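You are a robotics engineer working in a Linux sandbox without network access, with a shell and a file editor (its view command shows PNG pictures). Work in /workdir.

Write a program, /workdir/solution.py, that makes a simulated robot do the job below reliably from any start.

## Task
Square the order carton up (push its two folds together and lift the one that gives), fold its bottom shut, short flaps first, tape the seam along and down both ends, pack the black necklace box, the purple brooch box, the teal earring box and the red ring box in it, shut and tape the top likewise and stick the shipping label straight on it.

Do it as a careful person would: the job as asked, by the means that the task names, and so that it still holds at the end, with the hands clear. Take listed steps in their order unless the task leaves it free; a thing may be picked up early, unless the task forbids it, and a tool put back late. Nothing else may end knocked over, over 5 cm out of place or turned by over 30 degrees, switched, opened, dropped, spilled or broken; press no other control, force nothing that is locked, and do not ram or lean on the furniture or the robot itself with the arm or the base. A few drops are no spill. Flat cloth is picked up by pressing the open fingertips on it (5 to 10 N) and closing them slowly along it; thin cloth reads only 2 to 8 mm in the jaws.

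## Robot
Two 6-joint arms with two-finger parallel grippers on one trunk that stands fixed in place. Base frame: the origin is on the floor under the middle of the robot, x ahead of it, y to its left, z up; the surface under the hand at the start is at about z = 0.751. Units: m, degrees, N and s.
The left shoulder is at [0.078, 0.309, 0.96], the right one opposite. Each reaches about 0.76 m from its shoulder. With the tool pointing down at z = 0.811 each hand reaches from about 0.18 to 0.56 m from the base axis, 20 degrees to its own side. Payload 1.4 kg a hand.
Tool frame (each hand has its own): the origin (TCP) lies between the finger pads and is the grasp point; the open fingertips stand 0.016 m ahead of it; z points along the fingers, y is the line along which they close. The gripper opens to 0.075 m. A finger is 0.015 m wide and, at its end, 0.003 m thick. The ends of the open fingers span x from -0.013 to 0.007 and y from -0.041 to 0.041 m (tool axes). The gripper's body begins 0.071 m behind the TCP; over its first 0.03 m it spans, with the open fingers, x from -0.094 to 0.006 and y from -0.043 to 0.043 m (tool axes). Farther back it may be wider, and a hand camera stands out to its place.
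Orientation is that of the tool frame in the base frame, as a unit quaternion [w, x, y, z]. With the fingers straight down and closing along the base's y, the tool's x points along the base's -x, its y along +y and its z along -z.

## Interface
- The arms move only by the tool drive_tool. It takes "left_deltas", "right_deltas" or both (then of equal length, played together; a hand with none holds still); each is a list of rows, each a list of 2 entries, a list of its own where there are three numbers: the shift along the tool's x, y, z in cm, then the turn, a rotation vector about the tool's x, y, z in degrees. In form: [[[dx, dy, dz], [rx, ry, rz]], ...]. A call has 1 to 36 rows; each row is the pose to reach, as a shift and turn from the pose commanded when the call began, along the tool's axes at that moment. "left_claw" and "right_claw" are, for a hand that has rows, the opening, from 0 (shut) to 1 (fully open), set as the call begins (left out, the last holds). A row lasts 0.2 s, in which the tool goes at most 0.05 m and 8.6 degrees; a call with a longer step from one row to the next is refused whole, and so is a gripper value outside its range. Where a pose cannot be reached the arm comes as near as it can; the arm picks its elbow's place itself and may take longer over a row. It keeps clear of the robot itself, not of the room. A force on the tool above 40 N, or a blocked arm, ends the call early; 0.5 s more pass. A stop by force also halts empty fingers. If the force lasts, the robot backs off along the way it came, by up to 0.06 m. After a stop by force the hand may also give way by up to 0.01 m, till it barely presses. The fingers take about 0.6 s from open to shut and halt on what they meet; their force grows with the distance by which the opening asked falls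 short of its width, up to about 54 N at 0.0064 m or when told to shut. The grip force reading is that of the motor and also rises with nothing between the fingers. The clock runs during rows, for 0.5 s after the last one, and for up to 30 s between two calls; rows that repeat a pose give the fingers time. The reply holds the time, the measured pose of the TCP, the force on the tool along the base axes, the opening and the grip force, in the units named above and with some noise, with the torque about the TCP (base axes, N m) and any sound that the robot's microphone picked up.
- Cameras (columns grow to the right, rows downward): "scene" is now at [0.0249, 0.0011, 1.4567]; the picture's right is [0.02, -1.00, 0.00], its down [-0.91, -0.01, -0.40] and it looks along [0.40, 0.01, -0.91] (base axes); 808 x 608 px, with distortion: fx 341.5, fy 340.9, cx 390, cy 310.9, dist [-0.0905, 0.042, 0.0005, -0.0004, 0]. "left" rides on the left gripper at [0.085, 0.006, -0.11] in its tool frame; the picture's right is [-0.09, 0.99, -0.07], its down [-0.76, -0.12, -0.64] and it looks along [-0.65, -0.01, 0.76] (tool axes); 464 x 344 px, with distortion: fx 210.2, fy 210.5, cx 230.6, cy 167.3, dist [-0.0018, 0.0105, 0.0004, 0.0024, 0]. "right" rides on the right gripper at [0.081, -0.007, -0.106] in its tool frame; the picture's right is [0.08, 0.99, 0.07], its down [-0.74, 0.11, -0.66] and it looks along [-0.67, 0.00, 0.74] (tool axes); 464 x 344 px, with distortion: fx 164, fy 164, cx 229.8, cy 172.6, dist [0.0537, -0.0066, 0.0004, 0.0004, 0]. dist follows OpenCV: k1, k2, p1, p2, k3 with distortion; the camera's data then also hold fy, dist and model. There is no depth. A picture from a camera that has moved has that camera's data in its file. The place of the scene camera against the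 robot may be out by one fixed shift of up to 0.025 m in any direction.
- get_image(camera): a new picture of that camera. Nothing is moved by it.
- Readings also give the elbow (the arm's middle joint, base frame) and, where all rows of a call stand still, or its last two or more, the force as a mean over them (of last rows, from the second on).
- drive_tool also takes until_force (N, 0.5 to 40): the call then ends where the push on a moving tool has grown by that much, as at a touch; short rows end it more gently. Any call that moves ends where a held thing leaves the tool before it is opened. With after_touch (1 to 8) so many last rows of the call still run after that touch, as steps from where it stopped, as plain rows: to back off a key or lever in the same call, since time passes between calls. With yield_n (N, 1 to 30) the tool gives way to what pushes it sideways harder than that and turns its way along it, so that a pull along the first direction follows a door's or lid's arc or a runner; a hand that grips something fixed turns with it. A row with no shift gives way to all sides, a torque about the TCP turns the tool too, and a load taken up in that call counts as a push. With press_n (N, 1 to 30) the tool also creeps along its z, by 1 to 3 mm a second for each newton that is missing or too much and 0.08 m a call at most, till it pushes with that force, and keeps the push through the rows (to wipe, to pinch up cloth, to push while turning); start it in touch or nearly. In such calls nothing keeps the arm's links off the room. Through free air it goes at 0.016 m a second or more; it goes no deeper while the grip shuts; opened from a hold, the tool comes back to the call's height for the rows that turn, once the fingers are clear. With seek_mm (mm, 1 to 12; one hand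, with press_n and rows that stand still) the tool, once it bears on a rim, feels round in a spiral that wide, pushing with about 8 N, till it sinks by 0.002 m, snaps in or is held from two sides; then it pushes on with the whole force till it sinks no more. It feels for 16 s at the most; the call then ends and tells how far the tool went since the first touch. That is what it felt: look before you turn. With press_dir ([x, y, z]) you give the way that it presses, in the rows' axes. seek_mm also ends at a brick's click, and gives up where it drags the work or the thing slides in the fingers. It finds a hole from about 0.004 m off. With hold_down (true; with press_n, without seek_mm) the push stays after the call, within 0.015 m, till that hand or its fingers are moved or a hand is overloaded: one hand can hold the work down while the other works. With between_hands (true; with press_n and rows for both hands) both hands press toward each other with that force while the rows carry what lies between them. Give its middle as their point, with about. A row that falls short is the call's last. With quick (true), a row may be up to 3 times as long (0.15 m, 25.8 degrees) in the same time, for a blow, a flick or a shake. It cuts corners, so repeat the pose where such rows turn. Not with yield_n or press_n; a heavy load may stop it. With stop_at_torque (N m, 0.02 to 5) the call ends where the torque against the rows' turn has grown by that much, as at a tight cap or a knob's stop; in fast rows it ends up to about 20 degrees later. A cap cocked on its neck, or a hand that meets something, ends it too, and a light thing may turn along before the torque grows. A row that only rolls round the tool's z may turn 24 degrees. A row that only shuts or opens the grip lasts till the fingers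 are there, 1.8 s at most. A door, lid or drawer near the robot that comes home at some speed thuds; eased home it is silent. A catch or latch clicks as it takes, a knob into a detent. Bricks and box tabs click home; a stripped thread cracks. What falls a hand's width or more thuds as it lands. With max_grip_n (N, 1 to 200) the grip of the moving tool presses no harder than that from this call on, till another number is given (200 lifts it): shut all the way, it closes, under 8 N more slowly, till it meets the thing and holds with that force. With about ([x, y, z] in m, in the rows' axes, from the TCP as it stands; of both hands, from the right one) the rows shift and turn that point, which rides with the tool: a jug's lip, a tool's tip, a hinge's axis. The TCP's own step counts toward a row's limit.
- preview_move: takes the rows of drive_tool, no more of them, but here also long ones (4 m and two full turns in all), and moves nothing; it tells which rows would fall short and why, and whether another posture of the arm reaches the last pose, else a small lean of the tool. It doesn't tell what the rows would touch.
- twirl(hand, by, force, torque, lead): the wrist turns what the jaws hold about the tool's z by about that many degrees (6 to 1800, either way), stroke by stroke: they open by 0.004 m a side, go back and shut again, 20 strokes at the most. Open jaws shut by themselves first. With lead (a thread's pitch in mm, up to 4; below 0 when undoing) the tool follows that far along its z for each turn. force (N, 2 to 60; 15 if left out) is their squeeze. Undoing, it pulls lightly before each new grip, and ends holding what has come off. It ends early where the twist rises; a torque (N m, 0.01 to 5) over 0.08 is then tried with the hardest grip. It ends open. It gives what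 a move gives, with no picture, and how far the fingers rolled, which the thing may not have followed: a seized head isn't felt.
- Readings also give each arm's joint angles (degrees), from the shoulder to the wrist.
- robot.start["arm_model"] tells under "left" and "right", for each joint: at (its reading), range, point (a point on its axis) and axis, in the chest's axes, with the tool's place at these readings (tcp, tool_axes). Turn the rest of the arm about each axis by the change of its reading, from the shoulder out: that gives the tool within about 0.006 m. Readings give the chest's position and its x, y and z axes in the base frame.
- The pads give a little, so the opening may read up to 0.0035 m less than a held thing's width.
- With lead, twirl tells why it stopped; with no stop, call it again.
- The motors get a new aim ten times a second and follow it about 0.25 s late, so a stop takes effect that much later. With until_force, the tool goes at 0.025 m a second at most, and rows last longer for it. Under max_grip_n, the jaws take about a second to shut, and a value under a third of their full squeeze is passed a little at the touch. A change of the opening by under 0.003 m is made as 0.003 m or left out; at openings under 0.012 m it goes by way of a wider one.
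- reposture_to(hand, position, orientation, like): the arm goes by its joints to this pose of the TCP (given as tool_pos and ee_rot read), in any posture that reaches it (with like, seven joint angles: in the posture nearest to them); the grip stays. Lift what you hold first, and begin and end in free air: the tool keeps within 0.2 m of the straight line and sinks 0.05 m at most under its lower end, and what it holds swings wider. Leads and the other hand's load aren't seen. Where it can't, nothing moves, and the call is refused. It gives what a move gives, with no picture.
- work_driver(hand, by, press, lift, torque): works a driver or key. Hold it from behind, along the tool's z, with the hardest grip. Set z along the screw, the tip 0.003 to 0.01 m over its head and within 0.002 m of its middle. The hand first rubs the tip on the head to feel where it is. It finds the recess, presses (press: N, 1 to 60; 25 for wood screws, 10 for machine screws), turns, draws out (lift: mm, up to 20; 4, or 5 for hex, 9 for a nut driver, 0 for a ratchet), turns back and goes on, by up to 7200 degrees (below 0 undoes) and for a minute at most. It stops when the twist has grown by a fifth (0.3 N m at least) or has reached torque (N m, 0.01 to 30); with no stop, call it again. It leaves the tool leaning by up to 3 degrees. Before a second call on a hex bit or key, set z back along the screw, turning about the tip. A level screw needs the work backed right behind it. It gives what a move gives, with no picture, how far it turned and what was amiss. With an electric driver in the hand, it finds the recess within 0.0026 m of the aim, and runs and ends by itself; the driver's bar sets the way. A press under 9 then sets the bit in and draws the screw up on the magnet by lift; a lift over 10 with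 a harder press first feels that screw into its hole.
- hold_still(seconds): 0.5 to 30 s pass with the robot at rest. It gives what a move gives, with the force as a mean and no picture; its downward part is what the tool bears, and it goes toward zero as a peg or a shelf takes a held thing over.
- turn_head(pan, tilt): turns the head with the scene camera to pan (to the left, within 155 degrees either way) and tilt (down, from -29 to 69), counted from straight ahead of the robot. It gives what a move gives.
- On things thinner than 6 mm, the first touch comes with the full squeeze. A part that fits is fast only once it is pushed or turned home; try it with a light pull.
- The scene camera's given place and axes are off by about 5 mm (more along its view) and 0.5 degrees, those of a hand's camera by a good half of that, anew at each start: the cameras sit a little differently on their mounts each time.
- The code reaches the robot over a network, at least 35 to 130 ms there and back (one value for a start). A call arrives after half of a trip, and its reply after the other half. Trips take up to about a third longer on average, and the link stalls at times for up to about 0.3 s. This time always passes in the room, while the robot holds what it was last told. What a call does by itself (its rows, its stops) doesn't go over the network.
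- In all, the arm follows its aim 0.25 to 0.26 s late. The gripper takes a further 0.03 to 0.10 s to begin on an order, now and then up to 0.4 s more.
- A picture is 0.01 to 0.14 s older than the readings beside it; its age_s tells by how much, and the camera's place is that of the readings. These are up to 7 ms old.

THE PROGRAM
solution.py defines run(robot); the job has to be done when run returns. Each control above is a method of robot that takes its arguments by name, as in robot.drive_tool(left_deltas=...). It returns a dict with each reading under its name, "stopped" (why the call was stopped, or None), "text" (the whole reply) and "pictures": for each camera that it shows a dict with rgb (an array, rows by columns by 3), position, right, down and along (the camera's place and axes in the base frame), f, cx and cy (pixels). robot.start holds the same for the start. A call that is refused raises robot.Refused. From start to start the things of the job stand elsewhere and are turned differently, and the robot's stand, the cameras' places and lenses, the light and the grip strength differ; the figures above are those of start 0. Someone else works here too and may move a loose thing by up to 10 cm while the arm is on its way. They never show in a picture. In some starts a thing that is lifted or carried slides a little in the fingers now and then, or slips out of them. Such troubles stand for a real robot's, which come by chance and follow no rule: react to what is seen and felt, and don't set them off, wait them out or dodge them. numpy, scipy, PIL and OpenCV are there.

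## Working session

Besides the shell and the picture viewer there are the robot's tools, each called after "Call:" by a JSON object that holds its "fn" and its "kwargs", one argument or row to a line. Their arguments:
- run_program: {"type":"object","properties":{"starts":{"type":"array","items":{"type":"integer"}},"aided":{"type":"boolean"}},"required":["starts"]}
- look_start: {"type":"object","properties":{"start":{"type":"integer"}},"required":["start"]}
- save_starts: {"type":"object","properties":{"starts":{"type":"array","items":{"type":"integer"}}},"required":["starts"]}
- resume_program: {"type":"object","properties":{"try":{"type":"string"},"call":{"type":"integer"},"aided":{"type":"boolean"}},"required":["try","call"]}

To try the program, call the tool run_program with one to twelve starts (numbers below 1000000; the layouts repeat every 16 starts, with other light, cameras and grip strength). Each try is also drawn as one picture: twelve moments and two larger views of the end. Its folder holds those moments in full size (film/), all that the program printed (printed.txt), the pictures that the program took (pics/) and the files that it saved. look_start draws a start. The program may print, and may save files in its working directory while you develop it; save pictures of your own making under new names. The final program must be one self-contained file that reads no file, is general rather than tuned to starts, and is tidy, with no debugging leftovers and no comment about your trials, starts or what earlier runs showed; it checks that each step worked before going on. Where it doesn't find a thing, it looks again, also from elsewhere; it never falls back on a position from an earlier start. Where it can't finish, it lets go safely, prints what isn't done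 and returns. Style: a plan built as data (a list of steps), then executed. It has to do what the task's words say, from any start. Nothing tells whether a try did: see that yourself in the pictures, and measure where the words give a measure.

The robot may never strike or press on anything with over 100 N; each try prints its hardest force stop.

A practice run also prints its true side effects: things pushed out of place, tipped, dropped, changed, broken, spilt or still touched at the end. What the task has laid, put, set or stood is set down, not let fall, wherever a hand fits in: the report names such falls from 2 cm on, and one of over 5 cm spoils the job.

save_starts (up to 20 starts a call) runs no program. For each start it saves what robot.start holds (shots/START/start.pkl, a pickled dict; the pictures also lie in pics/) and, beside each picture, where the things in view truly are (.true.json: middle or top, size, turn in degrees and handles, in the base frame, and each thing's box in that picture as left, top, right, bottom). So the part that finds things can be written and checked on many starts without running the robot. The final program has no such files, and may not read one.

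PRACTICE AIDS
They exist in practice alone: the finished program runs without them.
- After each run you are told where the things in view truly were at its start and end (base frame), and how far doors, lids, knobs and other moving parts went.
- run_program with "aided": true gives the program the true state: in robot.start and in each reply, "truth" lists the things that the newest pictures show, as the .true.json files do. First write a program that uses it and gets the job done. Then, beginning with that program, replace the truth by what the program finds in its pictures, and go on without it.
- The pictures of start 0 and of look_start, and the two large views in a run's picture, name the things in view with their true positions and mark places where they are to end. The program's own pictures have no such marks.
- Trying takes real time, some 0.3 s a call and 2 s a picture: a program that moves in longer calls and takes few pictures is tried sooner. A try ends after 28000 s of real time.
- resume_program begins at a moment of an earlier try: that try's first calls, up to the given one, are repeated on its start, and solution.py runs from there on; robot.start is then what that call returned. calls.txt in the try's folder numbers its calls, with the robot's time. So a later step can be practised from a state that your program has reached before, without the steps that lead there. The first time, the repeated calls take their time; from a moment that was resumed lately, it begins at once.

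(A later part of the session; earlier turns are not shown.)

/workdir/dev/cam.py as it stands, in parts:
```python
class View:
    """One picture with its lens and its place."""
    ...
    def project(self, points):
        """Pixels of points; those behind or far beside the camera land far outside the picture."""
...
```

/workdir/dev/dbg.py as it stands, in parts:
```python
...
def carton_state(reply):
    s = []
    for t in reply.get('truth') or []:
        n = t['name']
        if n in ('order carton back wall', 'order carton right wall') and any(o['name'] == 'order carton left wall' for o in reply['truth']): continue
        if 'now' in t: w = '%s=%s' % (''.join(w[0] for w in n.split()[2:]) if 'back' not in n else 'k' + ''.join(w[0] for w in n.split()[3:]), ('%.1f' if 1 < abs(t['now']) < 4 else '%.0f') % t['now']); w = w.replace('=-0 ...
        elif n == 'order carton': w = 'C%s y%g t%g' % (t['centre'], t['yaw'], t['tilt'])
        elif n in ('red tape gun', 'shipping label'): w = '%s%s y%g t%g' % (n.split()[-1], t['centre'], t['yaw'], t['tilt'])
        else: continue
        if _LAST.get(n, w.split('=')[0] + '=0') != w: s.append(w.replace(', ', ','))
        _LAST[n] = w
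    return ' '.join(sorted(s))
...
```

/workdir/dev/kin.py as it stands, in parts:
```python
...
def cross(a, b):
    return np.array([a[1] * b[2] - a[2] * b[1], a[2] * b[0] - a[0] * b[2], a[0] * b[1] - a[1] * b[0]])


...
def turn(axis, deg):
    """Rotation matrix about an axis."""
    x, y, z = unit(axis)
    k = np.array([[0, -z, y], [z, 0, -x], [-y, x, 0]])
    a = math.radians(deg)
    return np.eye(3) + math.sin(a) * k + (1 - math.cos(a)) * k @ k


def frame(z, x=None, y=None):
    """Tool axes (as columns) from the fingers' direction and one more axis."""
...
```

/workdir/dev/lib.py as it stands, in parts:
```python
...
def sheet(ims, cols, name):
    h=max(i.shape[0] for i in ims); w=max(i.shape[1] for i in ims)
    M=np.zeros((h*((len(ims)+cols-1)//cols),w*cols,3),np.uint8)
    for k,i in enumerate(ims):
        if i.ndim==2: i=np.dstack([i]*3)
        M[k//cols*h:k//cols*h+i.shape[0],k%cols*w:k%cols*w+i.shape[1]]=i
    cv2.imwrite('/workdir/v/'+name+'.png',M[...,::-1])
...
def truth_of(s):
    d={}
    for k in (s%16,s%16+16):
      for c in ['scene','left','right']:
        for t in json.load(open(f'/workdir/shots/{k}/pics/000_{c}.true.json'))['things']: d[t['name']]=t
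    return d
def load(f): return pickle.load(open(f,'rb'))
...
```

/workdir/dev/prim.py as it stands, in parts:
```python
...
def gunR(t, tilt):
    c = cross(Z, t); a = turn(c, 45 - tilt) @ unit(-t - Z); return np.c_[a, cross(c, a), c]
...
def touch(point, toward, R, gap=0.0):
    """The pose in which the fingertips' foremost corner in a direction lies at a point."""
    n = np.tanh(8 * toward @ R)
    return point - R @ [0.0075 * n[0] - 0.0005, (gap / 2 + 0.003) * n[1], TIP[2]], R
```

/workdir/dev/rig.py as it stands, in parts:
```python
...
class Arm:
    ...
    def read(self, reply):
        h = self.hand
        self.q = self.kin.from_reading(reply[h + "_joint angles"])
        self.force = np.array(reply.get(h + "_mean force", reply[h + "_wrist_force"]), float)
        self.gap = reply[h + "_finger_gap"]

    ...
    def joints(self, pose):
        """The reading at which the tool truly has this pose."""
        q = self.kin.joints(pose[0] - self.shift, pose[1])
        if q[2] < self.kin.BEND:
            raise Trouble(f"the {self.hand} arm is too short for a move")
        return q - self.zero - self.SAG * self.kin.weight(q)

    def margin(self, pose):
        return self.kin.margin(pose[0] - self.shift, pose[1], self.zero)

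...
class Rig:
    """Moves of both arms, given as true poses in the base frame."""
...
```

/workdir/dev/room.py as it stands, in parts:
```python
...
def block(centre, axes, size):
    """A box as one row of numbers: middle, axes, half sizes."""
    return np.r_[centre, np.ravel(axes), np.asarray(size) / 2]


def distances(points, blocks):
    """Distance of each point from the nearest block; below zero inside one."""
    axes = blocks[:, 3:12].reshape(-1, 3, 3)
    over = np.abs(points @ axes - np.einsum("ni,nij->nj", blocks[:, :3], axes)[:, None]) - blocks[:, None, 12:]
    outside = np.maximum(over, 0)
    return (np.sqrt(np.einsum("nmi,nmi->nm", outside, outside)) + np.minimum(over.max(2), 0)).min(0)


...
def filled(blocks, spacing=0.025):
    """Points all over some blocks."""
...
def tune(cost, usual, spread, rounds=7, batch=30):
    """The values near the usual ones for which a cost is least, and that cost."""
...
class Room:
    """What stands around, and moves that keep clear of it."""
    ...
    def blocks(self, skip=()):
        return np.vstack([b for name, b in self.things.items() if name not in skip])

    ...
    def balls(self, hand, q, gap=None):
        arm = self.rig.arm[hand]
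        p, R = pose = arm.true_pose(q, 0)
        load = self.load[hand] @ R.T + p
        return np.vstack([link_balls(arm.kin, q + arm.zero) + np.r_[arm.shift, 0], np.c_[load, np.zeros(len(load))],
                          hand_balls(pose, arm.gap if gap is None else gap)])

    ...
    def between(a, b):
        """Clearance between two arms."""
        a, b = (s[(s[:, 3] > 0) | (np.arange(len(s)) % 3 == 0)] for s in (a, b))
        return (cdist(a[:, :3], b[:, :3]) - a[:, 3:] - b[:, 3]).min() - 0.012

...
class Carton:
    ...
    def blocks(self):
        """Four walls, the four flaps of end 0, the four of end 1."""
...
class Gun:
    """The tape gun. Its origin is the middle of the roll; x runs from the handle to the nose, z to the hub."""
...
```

View /workdir/v/m.png

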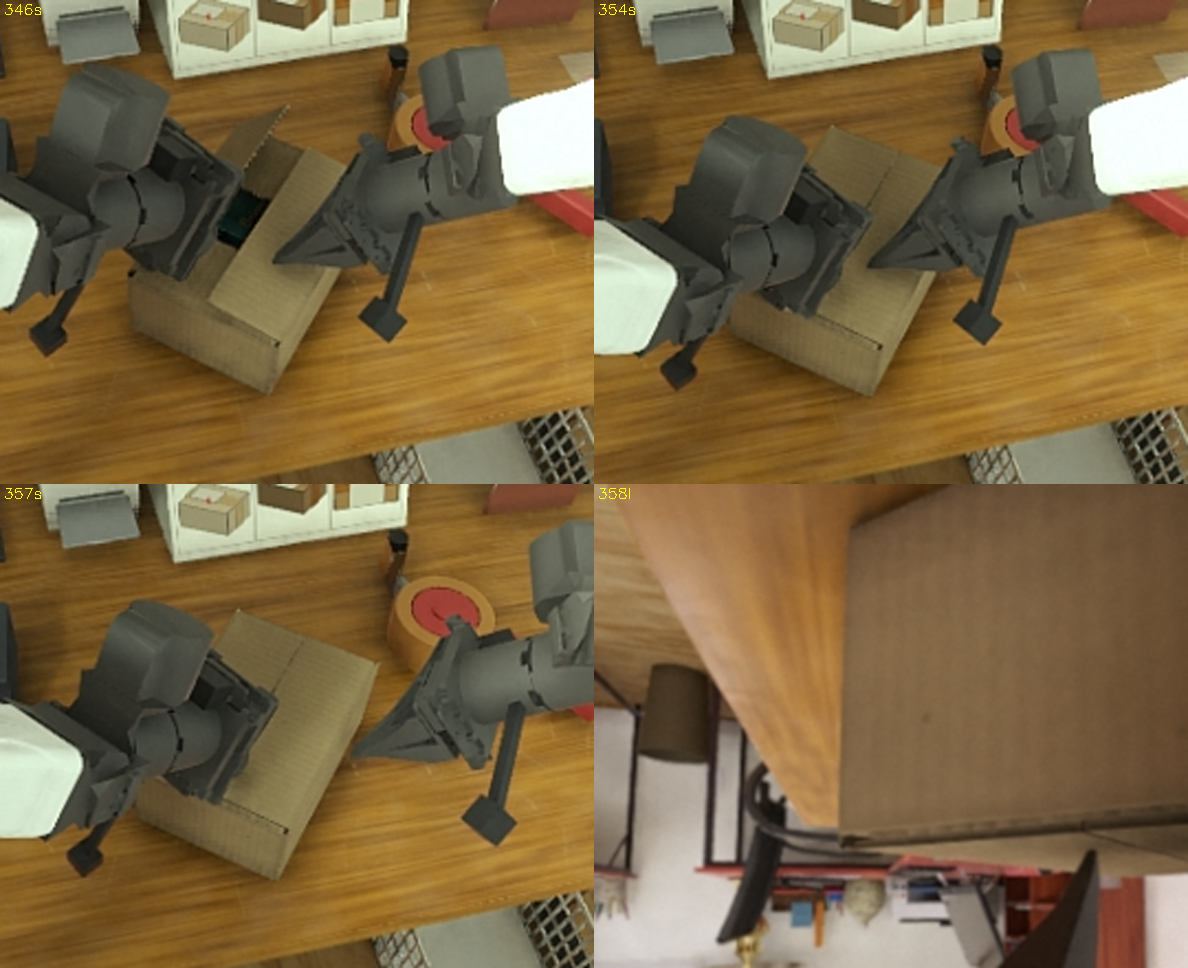

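```bash
cd /workdir && cat dev/lib.py dev/dry.py; cat > /tmp/scan.py <<'EOF'
import sys; sys.path.insert(0,'/workdir/dev')
src=''.join(open('/workdir/dev/'+f).read() for f in 'kin.py rig.py cam.py calib.py room.py dbg.py prim.py'.split())
exec(src)
class Rb:
    start=pickle.load(open('/workdir/shots/3/start.pkl','rb'))
g=Rig(Rb); z0=0.745; room=Room(g,z0); A=g.arm['right']
room.things['back']=[block([0.7+0.2,0,z0+0.2],np.eye(3),[0.4,2,0.4])]
RG=turn(Y,-25)@frame(-Z,x=X); loc=np.array([-0.078,-0.025,-0.008]); at=RG.T@(Gun.ROLLER-loc)
KEYS=[(-0.15,-0.06,85),(-0.12,0.0,85),(-0.03,0.012,85),(0.095,0.012,50),(0.126,0.012,30),(0.121,-0.06,22),(0.121,-0.06,52),(0.15,-0.055,52)]
def ev(x,y,yaw,h):
    t=-turn(Z,yaw)@X; top=np.array([x,y,z0+h]); M=[];C=[]
    for s,z,tilt in KEYS:
        R=gunR(t,tilt)@RG; pose=top+s*t+z*Z-R@at,R
        m=A.margin(pose); M.append(m)
        if m>-3:
            try:
                b=room.balls('right',A.joints(pose),0.022); G=Gun(top+s*t+z*Z-gunR(t,tilt)@Gun.ROLLER,gunR(t,tilt))
                C.append(min((distances(b[:,:3],room.blocks())-b[:,3]).min(), distances(filled(G.blocks()),room.blocks(['table'])).min()))
            except Trouble: C.append(9)
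        else: C.append(9)
    return M,C
if __name__=='__main__':
  for h in (0.097,0.17):
    for yaw in (-35,-47,-60,-75):
        print('h',h,'yaw',yaw)
        for x in (0.40,0.44,0.48,0.52):
            print(' x',x,' | '.join('%4.0f@%d %4.0f@%d'%(min(M),np.argmin(M),1000*min(C),np.argmin(C)) for M,C in (ev(x,y,yaw,h) for y in (-0.30,-0.25,-0.2,-0.15,-0.1))))
EOF
python3 /tmp/scan.py
```

```text
# offline helper: loads the dev pieces into one namespace
import os, pickle, json, glob, sys
for _f in open('/workdir/dev/parts.txt').read().split():
    exec(compile(open('/workdir/dev/'+_f).read(), '/workdir/dev/'+_f, 'exec'))
def draw(im, view, segs, col=(0,255,0), sc=1):
    for a,b in segs:
        px=view.project(np.linspace(a,b,12))
        if np.abs(px).max()<3000: cv2.polylines(im,[np.round(((px+0.5)*sc-0.5)*16).astype(np.int32)],False,col,1,cv2.LINE_AA,4)
def big(view, sc=1):
    return cv2.resize(view.rgb,None,fx=sc,fy=sc,interpolation=cv2.INTER_CUBIC)
def sheet(ims, cols, name):
    h=max(i.shape[0] for i in ims); w=max(i.shape[1] for i in ims)
    M=np.zeros((h*((len(ims)+cols-1)//cols),w*cols,3),np.uint8)
    for k,i in enumerate(ims):
        if i.ndim==2: i=np.dstack([i]*3)
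        M[k//cols*h:k//cols*h+i.shape[0],k%cols*w:k%cols*w+i.shape[1]]=i
    cv2.imwrite('/workdir/v/'+name+'.png',M[...,::-1])
def loop(P): return [(P[i],P[(i+1)%len(P)]) for i in range(len(P))]
def truth_of(s):
    d={}
    for k in (s%16,s%16+16):
      for c in ['scene','left','right']:
        for t in json.load(open(f'/workdir/shots/{k}/pics/000_{c}.true.json'))['things']: d[t['name']]=t
    return d
def load(f): return pickle.load(open(f,'rb'))
def rundir(n): return glob.glob('/workdir/runs/%03d_*'%n)[0]
def loadview(run,name):
    f=rundir(run)+'/'+name; d=load(f+'.pkl'); v=View.__new__(View); v.__dict__.update(d['view']); v.rgb=np.ascontiguousarray(cv2.imread(f+'.png')[...,::-1]); v.name=name
    v.truth={t['name']:t for t in d['truth'] or []}; v.arms={}
    for h in HANDS:
        a=Arm.__new__(Arm); a.__dict__.update(d['arms'][h]); a.kin=Kinematics(h); v.arms[h]=a
    return v
def viewnames(run): return sorted((os.path.basename(f)[:-4] for f in glob.glob(rundir(run)+'/[0-9]*[lrs].pkl')),key=lambda s:int(s[:-1]))
def loadcalls(run):
    out=[]
    with open(rundir(run)+'/calls.pkl','rb') as f:
        while True:
            try: out.append(pickle.load(f))
            except EOFError: return out
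class FakeRobot:
    class Refused(Exception): pass
    def __init__(s,n=0): s.start=load(f'/workdir/shots/{n}/start.pkl')
def ortho(v, o, e1, e2, r1, r2, res=0.0003):
    A,B=np.meshgrid(np.arange(r1[0],r1[1],res), np.arange(r2[1],r2[0],-res))
    px=v.project(o+A[...,None]*e1+B[...,None]*e2).astype(np.float32)
    im=cv2.remap(v.rgb,px,None,cv2.INTER_CUBIC)
    im=(255*(im/255.)**0.7).astype(np.uint8)
    for a in np.arange(math.ceil(r1[0]*100),r1[1]*100):
        for b in np.arange(math.ceil(r2[0]*100),r2[1]*100):
            p=(int((a/100-r1[0])/res),int((r2[1]-b/100)/res)); cv2.circle(im,p,2 if a%5==0 and b%5==0 else 1,(0,255,0) if a%5==0 or b%5==0 else (0,160,255),-1)
            if a%5==0 and b%5==0: cv2.putText(im,'%d,%d'%(a,b),p,0,0.4,(255,255,255))
    return im
# dry run of solution.py on a purely kinematic robot
import sys, pickle, runpy, numpy as np
S = runpy.run_path('/workdir/solution.py'); globals().update({k: v for k, v in S.items() if not k.startswith('__')})
class Dry:
    DRY = 1
    class Refused(Exception): pass
    def __init__(s, n):
        s.start = pickle.load(open(f'/workdir/shots/{n}/start.pkl', 'rb')); s.kin = {h: Kinematics(h) for h in HANDS}
        s.pose = {h: s.kin[h].pose(s.kin[h].from_reading(s.start['arm_model'][h]['at'])) for h in HANDS}; s.gap = dict(left=.075, right=.075); s.t = 0; s.truth = []; s.n = 0
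    def adopt(s, rig, truth):
        s.pose = {h: a.sent for h, a in rig.arm.items()}; s.truth = list(truth.values())
    def reply(s):
        r = dict(s.start, stopped=None, text='', clock=s.t, truth=s.truth); s.n += 1
        for h in HANDS:
            q = s.kin[h].joints(*s.pose[h]); d = s.kin[h].side
            r[h + '_joint angles'] = [-d * q[0], q[1], 0, q[2], q[3], d * q[4] + 90, -d * q[5]]; r[h + '_finger_gap'] = s.gap[h]
        return r
    def drive_tool(s, **k):
        for h in HANDS:
            if h + '_deltas' in k:
                rows = k[h + '_deltas']; assert 1 <= len(rows) <= 36; p, R = s.pose[h]; last = p, R; m = 3 if k.get('quick') else 1
                for d, r in rows:
                    new = p + R @ d / 100, R @ from_rotvec(r); a, b = apart(last, new); last = new
                    if a > .05 * m or b > 8.6 * m: raise s.Refused('step too long')
                s.pose[h] = last
                if h + '_claw' in k: s.gap[h] = k[h + '_claw'] * .075
        s.t += .5 + .2 * len(rows); return s.reply()
    def hold_still(s, seconds): s.t += seconds; return s.reply()
    def get_image(s, camera): return s.reply()
    def turn_head(s, pan, tilt): return s.reply()
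    def reposture_to(s, hand, position, orientation, like=None): s.pose[hand] = np.array(position), from_quat(orientation); return s.reply()
r = Dry(int(sys.argv[1]) if len(sys.argv) > 1 else 3); run(r); print('dry ok: %d calls, %.0f s' % (r.n, r.t))
h 0.097 yaw -35
 x 0.4   -9@5    9@6 |   -0@5  -46@5 |    9@6  -46@5 |   17@6  -46@5 |   24@5  -46@5
 x 0.44  -53@5   23@7 |  -11@5   23@7 |    3@5  -28@5 |   12@5  -28@5 |   20@5  -28@5
 x 0.48  -57@5   -7@0 |  -18@5   -7@0 |   -2@5  -12@5 |    8@5  -12@5 |   17@5  -12@5
 x 0.52  -41@5   52@2 |  -17@5  -47@0 |   -3@5  -47@0 |    7@5  -47@0 |   16@5  -47@0
h 0.097 yaw -47
 x 0.4    5@5  -43@5 |   12@6  -43@5 |   18@5  -43@5 |   18@5  -43@5 |   18@5  -43@5
 x 0.44   -0@5  -12@5 |   12@5  -12@5 |   21@5  -12@5 |   24@5  -12@5 |   24@5  -12@5
 x 0.48   -5@5   24@0 |    7@5   -5@5 |   17@5   -5@5 |   26@5   -5@5 |   29@5   -5@5
 x 0.52   -4@5  -16@0 |    6@5  -16@0 |   15@5  -16@0 |   24@5  -16@0 |   30@1  -16@0
h 0.097 yaw -60
 x 0.4   16@6  -17@5 |   15@5  -17@5 |   14@5  -17@5 |   14@5  -17@5 |   13@5  -17@5
 x 0.44   19@6   -3@5 |   21@5   -3@5 |   19@5   -3@5 |   18@5   -3@5 |   17@5   -3@5
 x 0.48   17@5    8@5 |   26@5    8@5 |   25@5    8@5 |   23@5    8@5 |   21@5    8@5
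 x 0.52   16@5   19@5 |   25@5   23@5 |   30@5   27@0 |   27@5   27@0 |   25@5   27@0
h 0.097 yaw -75
 x 0.4   13@5    8@5 |   11@5    8@5 |   10@5    8@5 |    9@5    8@5 |    8@5    8@5
 x 0.44   18@5   37@5 |   15@5   40@5 |   13@5   40@5 |   12@5   40@5 |   10@5   40@5
 x 0.48   23@5   55@5 |   19@5   61@5 |   17@5   67@5 |   15@5   73@5 |   13@4   70@5
 x 0.52   27@5   83@5 |   24@5   86@0 |   21@5   86@0 |   18@5   86@0 |    9@4   59@5
h 0.17 yaw -35
 x 0.4    1@5   26@5 |    6@5   26@5 |   14@5   -8@5 |   23@5  -19@5 |   24@5  -19@5
 x 0.44   -5@5   33@0 |    2@5   27@5 |   12@5   27@5 |   23@5   21@5 |   27@1   19@5
 x 0.48  -10@1   92@2 |    2@5   -7@0 |   12@5   -7@0 |   18@1   -7@0 |   19@1   -7@0
 x 0.52  -26@1   52@2 |  -13@1   52@2 |   -6@1  -47@0 |    4@1  -47@0 |    7@1  -47@0
h 0.17 yaw -47
 x 0.4   10@5   26@5 |   18@5   17@5 |   18@5   12@5 |   18@5   11@5 |   18@5   11@5
 x 0.44    8@5   30@5 |   18@5   30@5 |   25@5   30@5 |   24@5   30@5 |   24@5   30@5
 x 0.48    9@5   24@0 |   20@5   24@0 |   25@1   24@0 |   27@1   24@0 |   28@1   24@0
 x 0.52    2@1  -16@0 |   12@1  -16@0 |   17@1  -16@0 |   20@1  -16@0 |   21@1  -16@0
h 0.17 yaw -60
 x 0.4   16@5   27@5 |   15@5   27@5 |   14@5   27@5 |   14@5   27@5 |   13@5   27@5
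 x 0.44   24@5   44@5 |   21@5   44@5 |   19@5   44@5 |   18@5   44@5 |   17@5   44@5
 x 0.48   26@1   67@0 |   27@5   67@0 |   25@5   67@0 |   23@5   67@0 |   21@5   67@0
 x 0.52   20@1   27@0 |   24@1   27@0 |   27@1   27@0 |   27@5   27@0 |   25@5   27@0
h 0.17 yaw -75
 x 0.4   13@5   47@5 |   11@5   47@5 |   10@5   47@5 |    9@5   47@5 |   -5@4   47@5
 x 0.44   18@5   79@5 |   15@5   79@5 |   13@5   79@5 |   12@5   79@5 |    2@4   79@5
 x 0.48   23@5  111@5 |   19@5  115@5 |   17@5  115@5 |   15@5  106@5 |   -2@4   82@4
 x 0.52   27@5   86@0 |   24@5   86@0 |   21@5   86@0 |   18@4   86@0 |   -8@4   71@5
```

```bash
cd /workdir && cat > /tmp/scan2.py <<'EOF'
exec(open('/tmp/scan.py').read().split("if __name__")[0])
import sys
L=g.arm['left']
K1=[(-0.15,-0.055,85),(-0.12,0.0,85),(-0.03,0.012,80)]
K2=[(-0.02,0.012,75),(0.04,0.012,60),(0.095,0.012,45),(0.126,0.012,34),(0.121,-0.03,32),(0.121,-0.068,32),(0.121,-0.068,52),(0.145,-0.06,52)]
def shapes(x,y,yaw,h,RG,K):
    at=RG.T@(Gun.ROLLER-loc)
    t=-turn(Z,yaw)@X; top=np.array([x,y,z0+h]); M=[];B=[]
    for s,z,tilt in K:
        R=gunR(t,tilt)@RG; pose=top+s*t+z*Z-R@at,R
        m=A.margin(pose); M.append(m)
        if m<0: return m,None
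        b=room.balls('right',A.joints(pose),0.022); G=Gun(top+s*t+z*Z-gunR(t,tilt)@Gun.ROLLER,gunR(t,tilt)); P=filled(G.blocks(),0.035)
        B.append(np.vstack([b[(b[:,3]>0)|(np.arange(len(b))%5==0)]+[0,0,0,1e-6],np.c_[P,np.full(len(P),1e-6)]]))
    return min(M),np.vstack(B)
for lean in (-25,0):
  RG=turn(Y,lean)@frame(-Z,x=X)
  for h in (0.097,0.17):
    for yaw in (-47,-55,-63,-72):
        out=[]
        for x in (0.44,0.48):
          for y in (-0.26,-0.16):
            m1,B1=shapes(x,y,yaw,h,RG,K1); m2,B2=shapes(x,y,yaw,h,RG,K2)
            if B1 is None or B2 is None: out.append('%22s'%'-'); continue
            B=np.vstack([B1,B2]); cl=(distances(B[:,:3],room.blocks(['table']))-B[:,3]).min()
            u=turn(Z,yaw)@X; n=cross(Z,u); top=np.array([x,y,z0+h])
            def side(p):
                R=turn(Z,p[0])@turn(cross(-n,Z),p[1])@frame(-Z,x=n)@turn(Z,p[3])
                return touch(top+0.056*n+p[2]*u,-Z,R)
            def parts(p):
                P=side(p); m=L.margin(P)
                if m<=0: return m,-1,-1
                b=room.balls('left',L.joints(P),0); return m,room.between(b,B2)+0.012,(distances(b[:,:3],room.blocks())-b[:,3]).min()
            def cost(p):
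                m,a,b=parts(p); return 4*max(0,1-m/12)**2+(50 if m<=0 else 4*max(0,1-a/0.035)**2+4*max(0,1-b/0.02)**2)
            p,k=tune(cost,[45,55,-0.01,0],[25,15,0.03,30],5,15); m,a,b=parts(p)
            out.append('m%2.0f c%3.0f L%2.0f %3.0f (%3.0f %2.0f)'%(min(m1,m2),1000*cl,m,1000*a,p[0],p[1]))
        print(lean,h,yaw,' | '.join(out),flush=True)
EOF
python3 /tmp/scan2.py
```

```text
-25 0.097 -47 m10 c  9 L15  28 ( 47 72) | m29 c  9 L27  28 ( 40 73) | m13 c 24 L13  29 ( 37 75) | m33 c 24 L24  29 ( 38 70)
-25 0.097 -55 m19 c 21 L19  27 ( 51 70) | m27 c 21 L22  30 ( 46 76) | m24 c 37 L13  28 ( 52 74) | m32 c 37 L27  28 ( 54 76)
-25 0.097 -63 m27 c 35 L17  25 ( 51 67) | m23 c 35 L28  27 ( 55 65) | m33 c 53 L13  18 ( 59 64) | m27 c 53 L24  24 ( 56 62)
-25 0.097 -72 m23 c 55 L21  13 ( 66 82) | m18 c 55 L30 -13 ( 71 68) | m27 c 80 L18  15 ( 66 84) | m22 c 85 L 8   1 ( 62 81)
-25 0.17 -47 m17 c 46 L22  30 ( 37 76) | m31 c 46 L26  29 ( 40 64) | m19 c 24 L20  29 ( 47 76) | m27 c 24 L20  30 ( 38 76)
-25 0.17 -55 m28 c 52 L21  29 ( 47 76) | m27 c 52 L27  25 ( 50 73) | m27 c 49 L11  30 ( 47 77) | m31 c 49 L18  25 ( 43 73)
-25 0.17 -63 m27 c 63 L18  20 ( 46 80) | m23 c 63 L26  19 ( 57 66) | m31 c 78 L18  24 ( 55 85) | m27 c 78 L24  14 ( 49 58)
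-25 0.17 -72 m23 c 82 L27  21 ( 71 75) | m18 c 82 L23 -13 ( 63 67) | m27 c113 L21  22 ( 67 77) | m22 c113 L26 -22 ( 72 63)
0 0.097 -47                      - |                      - |                      - |                      -
0 0.097 -55                      - |                      - |                      - |                      -
0 0.097 -63                      - | m 3 c-12 L26  23 ( 55 68) |                      - | m 5 c -2 L24  25 ( 56 62)
0 0.097 -72                      - | m11 c -4 L23  10 ( 58 67) |                      - | m14 c 23 L24   0 ( 63 66)
0 0.17 -47                      - | m11 c 59 L26  29 ( 40 64) | m 2 c 24 L20  29 ( 47 76) | m12 c 24 L20  30 ( 38 76)
0 0.17 -55 m 7 c 60 L21  29 ( 47 76) | m15 c 61 L27  25 ( 50 73) | m 9 c 49 L11  30 ( 47 77) | m16 c 49 L25  23 ( 45 67)
0 0.17 -63 m11 c 60 L18  20 ( 46 80) | m19 c 61 L26  19 ( 57 66) | m12 c 62 L12  22 ( 51 86) | m21 c 64 L24  14 ( 50 58)
0 0.17 -72 m15 c 62 L24  17 ( 65 74) | m25 c 64 L18 -11 ( 58 66) | m17 c 72 L32  -4 ( 83 68) | m27 c 76 L12 -24 ( 64 64)
```

```bash
cd /workdir && cat dev/exp17.py | head -28; cat dev/exp30.py dev/exp32.py
```

```text
def bearing(v): return math.degrees(math.atan2(v[1], v[0]))
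def set_walls(g, room, c, top, place, yaw):
    def state(th, ang, p): return Carton([*p[:2], c.p[2]], turn(Z, ang - th), th, c.flaps)
    def pose(m, h, x, back=0):
        i = 3 if h == 'left' else 1; d = m.side(1)[1]
        R = turn(cross(d, Z), x[0]) @ frame(-Z, x=-d)
        return m.hinge(i) + (FLAP - 0.012 + back) * Z + d * x[1], R
    blocks = room.blocks(['carton'])
    ang0 = bearing(c.R[:, 0]) + c.skew
    K = [[c.skew, ang0, *c.p[:2]], [90, yaw + 90, *place], [top, yaw + 100, *place]]
    keys = [state(k[0], k[1], k[2:]) for k in K]
    plan = {}
    for h in HANDS:
        r = [tune(lambda x: room.squeeze({h: pose(m, h, x)}, 0.003, blocks) + room.squeeze({h: pose(m, h, x, 0.04)}, 0.05, blocks), [20, 0], [15, 0.0], 3, 10) for m in keys]
        plan[h] = [x for x, _ in r]; log(h, r)
    def at(s, back=0):
        f = lambda vals: np.array([np.interp(s, [0, 1, 2], v) for v in np.array(vals).T])
        th, ang, px, py = f(K)
        return {h: pose(state(th, ang, [px, py]), h, f(plan[h]), back) for h in HANDS}
    log([round(room.squeeze(at(s), 0.003, blocks), 1) for s in np.linspace(0, 2, 9)])
    for h in HANDS: room.go(h, at(0, 0.045)[h], 0.55)
    def sweep(ss, up):
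        ps = [at(s, up) for s in ss]; g.line({h: [p[h] for p in ps] for h in HANDS}, step=0.02)
    sweep([0], 0); g.grip({h: 0 for h in HANDS}); g.look('scene'); sweep(np.linspace(0., 1, 8), 0.012); sweep(np.linspace(1.1, 2, 8), 0.012); g.look('scene'); sweep(np.linspace(2, 1, 8), 0.012)
    sweep([1], 0); g.grip({h: 0.3 for h in HANDS})
    g.line(at(1, 0.04))
def short_flaps(g, room, c):
def flip(g, room, c):
    z0 = room.level; OUT, DEP = 0.07, 0.078
    radius, start = math.hypot(0.108 + OUT, DEP), math.degrees(math.atan2(DEP, 0.108 + OUT))
    def state(x, s, off=0.0):
        """s: 0 clamp, 1 lifted, 2 above the arc, 3 down"""
        yaw, ex, ey = x[12:]; k = np.interp(s, [0.5, 2], [0, 1])
        K = turn(Z, yaw * k) @ c.R; n = K[:, 1]
        th = np.interp(s, [0, 0.4, 0.8, 1, 2, 3], [0, 18, 46, 100, 100, 180]); R = K @ turn(Y, th)
        a = np.r_[c.p[:2], z0] - OUT * c.R[:, 0] + np.interp(s, [0, 1], [0.17 - DEP, 0.215]) * Z
        E = turn(Z, yaw) @ c.R
        b = np.r_[c.p[:2] + [ex, ey], z0] + E @ ([-0.108, 0, 0] + turn(Y, np.interp(s, [2, 3], [-85, 0])) @ [0.108 + OUT, 0, DEP]) + np.interp(s, [2, 2.1], [0.03, 0]) * Z
        m = a + np.interp(s, [1, 2], [0, 1]) * (b - a); P = {}
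        for i, (h, sg) in enumerate((('left', 1), ('right', -1))):
            l, az, r = x[6 * i:6 * i + 3] + k * (x[6 * i + 3:6 * i + 6] - x[6 * i:6 * i + 3])
            P[h] = touch(m + sg * n * (0.0755 + off), -sg * n, K @ turn(Y, -az) @ turn(X, -sg * l) @ frame(-Z, x=-X) @ turn(Z, sg * r))
        return Carton(m + R @ [OUT, 0, DEP - 0.05], R, c.skew, c.flaps), n, P
    blocks = room.blocks(['carton'])
    def cost(x): return sum(room.squeeze(P, 0, blocks, snug=m.blocks()) for m, n, P in (state(x, s, o) for s, o in ((0, 0), (0, 0.02), (1, 0), (2, 0), (3, 0), (3, 0.02))))
    x, k = tune(cost, [42, 55, -18, 42, 40, -18, 42, 15, -18, 42, 35, -18, 30, -0.03, 0.0], [5, 12, 3] * 4 + [10, 0.015, 0.015], 8, 20); log('flip', x, k)
    P = state(x, 0, 0.02)[2]
    for h in HANDS: room.go(h, P[h], 0)
    F = 5.5
    def run(S, F, **k):
        T = [state(x, s) for s in S]
        sweep(g, [t[2] for t in T], push={'right': [F * (t[1] + 0.08 * Z) for t in T], 'left': [F * (0.08 * Z - t[1]) for t in T]}, **k)
        try:
            m = true_carton(g); log('   s %.1f' % S[-1], [_i(1000 * (a.pose[0] + a.pose[1] @ TIP - m.p) @ m.R) for a in g.arm.values()], _i(rotvec(T[-1][0].R.T @ m.R)))
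        except Exception: pass
    run([0], 0); run([0], F, rest=2)
    K = [0, 0.4, 0.8, 1, 2, 2.1, 2.3, 2.5, 2.75, 3]
    for a, b in zip(K, K[1:]):
        run(np.linspace(a, b, round((b - a) / 0.05) + 1)[1:], F, spin=8)
        if b in (1, 2, 2.5): g.look('scene')
    run([3], 0, rest=2); sweep(g, [state(x, 3, 0.025)[2]]); g.look('scene')
    c = true_carton(g, 'top'); room.things['carton'] = c.blocks()
    for h in HANDS: room.go(h, both(ASIDE)[h], 1)
    g.look('scene')
def run(robot):
    g, ex = restore(robot, 36, 163, base=(29, 140)); z0 = ex['z0']; g.look('scene')
    room = true_room(g, z0); c = true_carton(g); room.things['carton'] = c.blocks()
    flip(g, room, c)
    checkpoint(g, 'flipped', z0=z0)
    bye(g)
BOXES = {"black necklace box": (0.125, 0.042, 0.028), "purple brooch box": (0.085, 0.054, 0.032), "teal earring box": (0.07, 0.05, 0.03), "red ring box": (0.048, 0.048, 0.04)}
# along, across, camera end, pitch, lean, grip offset, slide
SLOTS = {"black necklace box": (-0.03, 0.005, -1, 16, 6, -0.007, -0.047), "purple brooch box": (-0.048, 0.02, -1, 15, 17, -0.02, 0),
         "teal earring box": (0.052, 0.015, 1, 17, 13, -0.014, 0.03), "red ring box": (0.068, -0.014, 1, 7, -7, -0.003, 0)}
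class Box:
    def __init__(self, p, yaw, size): self.p, self.yaw, self.size = np.array(p, float), yaw, np.array(size)
    def blocks(self): return np.array([block(self.p, turn(Z, self.yaw), self.size)])
    def grasp(self, way, pitch, off, lean=0.0, deep=0.0):
        R = turn(Z, self.yaw + way)
        return self.p + R @ [off, 0, self.size[2] / 2 - deep], R @ turn(X, lean) @ turn(Y, -pitch) @ frame(-Z, x=X)
def raised(pose, by): return pose[0] + by * Z, pose[1]
def true_box(n):
    t = TRUTH[n]; return Box(np.array(t['centre']) + OFF, t['yaw'] + 90, BOXES[n])
def report(g, n, c=None):
    t = TRUTH[n]; log('   ', n, t['centre'], t['yaw'], t['tilt'], '' if c is None else _i(1000 * (np.array(t['centre']) + OFF - c.p + [0, 0, 0.0495]) @ c.R))
def shift_carton(g, room, c, place, yaw):
    K = np.array([[bearing(c.R[:, 0]), *c.p[:2]], [yaw, *place]])
    def state(s):
        k = K[0] + s * (K[1] - K[0]); return Carton([*k[1:], c.p[2]], turn(Z, k[0]), c.skew, c.flaps)
    def at(h, i, way, x, s, up=0):
        m = state(s); u = m.side(i)[1] * way
        return {h: (m.hinge(i) + (FLAP - 0.012 + up) * Z + u * x[1], turn(cross(u, Z), x[0]) @ frame(-Z, x=-u))}
    blocks = room.blocks(['carton']); best = []
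    for o in (('left', 2, -1), ('right', 0, 1), ('right', 0, -1)):
        x, k = tune(lambda x: sum(room.squeeze(at(*o, x, s, 0.04), 0.04, blocks) for s in (0, 1)), [25 if o[0] == 'left' else 0, 0], [15, 0.015], 3, 12); best.append((k, o, x))
    k, o, x = min(best, key=lambda b: b[0]); log('shift', o, x, k); h = o[0]
    room.go(h, at(*o, x, 0, 0.045)[h], 0.5)
    sweep(g, [at(*o, x, 0)]); g.grip({h: 0})
    sweep(g, [at(*o, x, s, 0.004) for s in np.linspace(0, 1, 7)] + [at(*o, x, 1)]); g.grip({h: 0.3}); sweep(g, [at(*o, x, 1, 0.04)])
def awkward(room, h, n, b, pose):
    tight, table = room.blocks([n, 'table']), np.array(room.things['table'])
    return sum(room.squeeze({h: p}, min(FULL_GAP, b.size[1] + 0.022), tight, 0.015, table) for p in (pose, raised(pose, 0.06)))
def ways(b): return range(0, 360, 90 if b.size[0] == b.size[1] else 180)
def pick(g, room, h, n, choose):
    for _ in range(4):
        b = true_box(n); room.things[n] = b.blocks(); k, hold = choose(b); pose = b.grasp(*hold); log('hold', h, k, hold)
        room.go(h, raised(pose, 0.06), min(1, (b.size[1] + 0.022) / FULL_GAP)); g.look(h)
        if np.linalg.norm(true_box(n).p - b.p) < 0.003: break
    g.line({h: pose}, step=0.015); g.grip({h: 0}, max_grip_n=18)
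    room.carry(h, n); g.line({h: raised(pose, 0.05)}, step=0.015)
    return hold
def relay(g, room, n):
    def choose(b):
        found = [(tune(lambda x: awkward(room, 'left', n, b, b.grasp(w, *x)), [-10, 0, 0], [15, (b.size[0] - 0.04) / 6, 5], 4, 12), w) for w in ways(b)]
        return min((k, (w, *x)) for (x, k), w in found)
    hold = pick(g, room, 'left', n, choose); b = true_box(n); b.p[2] = room.level + b.size[2] / 2
    def spot(x): return Box([x[0], x[1], b.p[2]], x[2], b.size)
    tight = room.blocks([n, 'table'])
    def cost(y):
        s = spot(y)
        return awkward(room, 'left', n, s, s.grasp(0, *hold[1:3])) + for_packing(room, n, s)[0] + 4 * max(0, 1 - distances(filled(s.blocks()), tight).min() / 0.025) ** 2
    y, k = tune(cost, [0.38, 0.0, 140], [0.015, 0.03, 30], 5, 15); log('spot', y, k)
    s = spot(y); pose = s.grasp(0, *hold[1:3])
    room.go('left', raised(pose, 0.05)); g.line({'left': pose}, step=0.012); g.grip({'left': (b.size[1] + 0.018) / FULL_GAP}); room.drop('left')
    g.line({'left': raised(pose, 0.05)}); room.things[n] = s.blocks(); room.go('left', both(ASIDE)['left']); g.look('scene')
    if hasattr(type(g.robot._r), 'DRY'): TRUTH[n] = dict(TRUTH[n], centre=s.p - OFF, yaw=s.yaw - 90)
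def for_packing(room, n, b):
    pitch, off = SLOTS[n][3], SLOTS[n][5]
    return min((awkward(room, 'right', n, b, b.grasp(w, pitch, off)), (w, pitch, off, 0, -0.002)) for w in ways(b))
def pack(g, room, n):
    sx, sy, end, pitch, lean, off, slide = SLOTS[n]; size = BOXES[n]
    if for_packing(room, n, true_box(n))[0] > 2: relay(g, room, n); report(g, n)
    c = top_carton(g); room.things['carton'] = c.blocks()
    pick(g, room, 'right', n, lambda b: for_packing(room, n, b))
    def at(x, y, z, lean, above):
        Rb = turn(X, lean)
        return c.p + c.R @ (np.array([x, y, z - 0.0495]) + Rb @ [0, 0, above]), c.R @ Rb @ turn(Y, -end * pitch) @ frame(-Z, x=end * X)
    x = sx + end * off; low = 0.013 + abs(math.sin(math.radians(lean))) * size[1] / 2 + size[2] / 2; up = size[2] / 2 + 0.002
    path = [at(x - 0.1 * sx, 0, 0.19 + size[2] / 2, 8, up), at(x, 0.5 * sy, low + 0.07, (lean + 8) / 2, up), at(x, sy, low + 0.025, lean, up), at(x, sy, low, lean, up)]
    room.go('right', path[0]); g.line({'right': path[1:]}, step=0.012); report(g, n, c)
    g.grip({'right': (size[1] + 0.011) / FULL_GAP}); room.drop('right'); report(g, n, c)
    g.line({'right': path[2]}, step=0.012)
    if slide:
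        w = np.sign(slide); y0 = sy - w * (size[1] / 2 + 0.011); y1 = sy + slide - w * (size[1] / 2 + 0.004); z = size[2] - 0.004
        def tip(y, z): return at(sx - end * 0.006, y, z, 3 + 280 * y, TIP[2])
        g.line({'right': [tip(sy, z + 0.026)] * 3 + [tip(y0, z + 0.026), tip(y0, z)]}, step=0.01, claws={'right': 0})
        if w < 0:
            for k in (0.35, 0.7, 1):
                gap = 0.062 * k; g.line({'right': at(sx + 0.006, y0 + k * (0.012 - y0), z, 13 * (1 - k), TIP[2])}, step=0.004, claws={'right': gap / FULL_GAP}); report(g, n, c)
            g.grip({'right': 0.4})
        else: g.line({'right': [tip(y1, z), tip(y1 - w * 0.006, z + 0.025)]}, step=0.01)
    g.line({'right': path[1::-1]}, step=0.02); g.look('right')
    room.go('right', np.array([-35., 0, 100, 60, 0, 0])); g.look('scene'); report(g, n, top_carton(g))
def top_carton(g):
    c = true_carton(g, 'top')
    return c if c.R[1, 0] < 0 else Carton(c.p, c.R @ turn(Z, 180), c.skew, c.flaps[:, [2, 3, 0, 1]])
def run(robot):
    g, ex = restore(robot, 44, 206, base=(41, 186)); z0 = ex['z0']; g.look('scene')
    room = true_room(g, z0); c = top_carton(g); room.things['carton'] = c.blocks()
    for n in BOXES:
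        pack(g, room, n); checkpoint(g, n, z0=z0)
    bye(g)
```

```bash
cd /workdir && cat > /tmp/t.py <<'EOF'
exec(open('/workdir/dev/lib.py').read())
for s in range(16):
    T=truth_of(s); c=T['order carton']; u=turn(Z,c['yaw'])@X; m=np.array(c['centre'])+0.0725*u
    f=lambda n: '(%.2f %.2f %4d)'%(*T[n]['centre'][:2],T[n]['yaw']) if n in T else '?'
    print('%2d flat(%.2f %.2f %4d)'%(s,m[0],m[1],c['yaw']),'gun',f('red tape gun'),'lab',f('shipping label'),' '.join(f(n) for n in ('black necklace box','purple brooch box','teal earring box','red ring box')))
ims=[cv2.resize(load(f'/workdir/shots/{s}/start.pkl')['pictures']['scene']['rgb'],(1,1)) for s in range(1)]
ims=[]
for s in range(16):
    v=View(load(f'/workdir/shots/{s}/start.pkl')['pictures']['scene']); v.p,v.R=v.given
    A,B=np.meshgrid(np.arange(0.45,-0.8,-0.0032),np.arange(0.9,0.1,-0.0032)); P=np.stack([B,A,A*0+0.748],-1)
    im=cv2.remap(v.rgb,v.project(P).astype(np.float32),None,cv2.INTER_LINEAR); cv2.putText(im,str(s),(3,14),0,0.5,(255,255,0)); ims.append(im)
sheet(ims,4,'m')
EOF
python3 /tmp/t.py
```

```text
 0 flat(0.37 -0.26 -122) gun (0.43 -0.51    7) lab (0.59 0.06  -97) (0.35 0.17   89) (0.33 0.03  172) (0.47 0.06 -102) (0.47 0.17  -96)
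 1 flat(0.40 -0.27  -89) gun ? lab (0.53 0.03  -90) (0.34 0.16 -179) (0.31 0.04 -125) (0.43 0.06 -117) (0.46 0.14 -132)
 2 flat(0.47 -0.28  -14) gun (0.43 -0.61   11) lab (0.57 -0.05 -101) (0.34 0.07 -110) (0.33 -0.03   73) (0.42 -0.07  -86) (0.47 0.06  -76)
 3 flat(0.47 -0.20  -87) gun ? lab (0.59 0.10  -95) (0.39 0.20 -120) (0.35 0.08  -90) (0.46 0.10 -101) (0.50 0.20  -83)
 4 flat(0.48 -0.26  -85) gun ? lab (0.53 0.06  -84) (0.32 0.12  115) (0.25 0.00  168) (0.39 0.05  -87) (0.45 0.15  -36)
 5 flat(0.49 -0.33  -75) gun ? lab (0.64 -0.04 -112) (0.45 0.09  178) (0.39 -0.05 -123) (0.52 -0.05  -81) (0.56 0.05  -83)
 6 flat(0.48 -0.26  -92) gun (0.51 -0.51   21) lab (0.68 0.06 -100) (0.43 0.19  -97) (0.44 0.06 -122) (0.53 0.08 -124) (0.56 0.18  -98)
 7 flat(0.44 -0.31 -105) gun ? lab (0.57 0.08  -85) (0.32 0.20  -85) (0.32 0.07  -83) (0.46 0.05  -87) (0.44 0.14  -79)
 8 flat(0.34 -0.23 -109) gun ? lab (0.53 0.10  -89) (0.32 0.23   12) (0.28 0.08 -103) (0.39 0.11  -87) (0.40 0.19  -79)Traceback (most recent call last):
  File "/tmp/t.py", line 3, in <module>
    T=truth_of(s); c=T['order carton']; u=turn(Z,c['yaw'])@X; m=np.array(c['centre'])+0.0725*u
                     ~^^^^^^^^^^^^^^^^
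KeyError: 'order carton'
```

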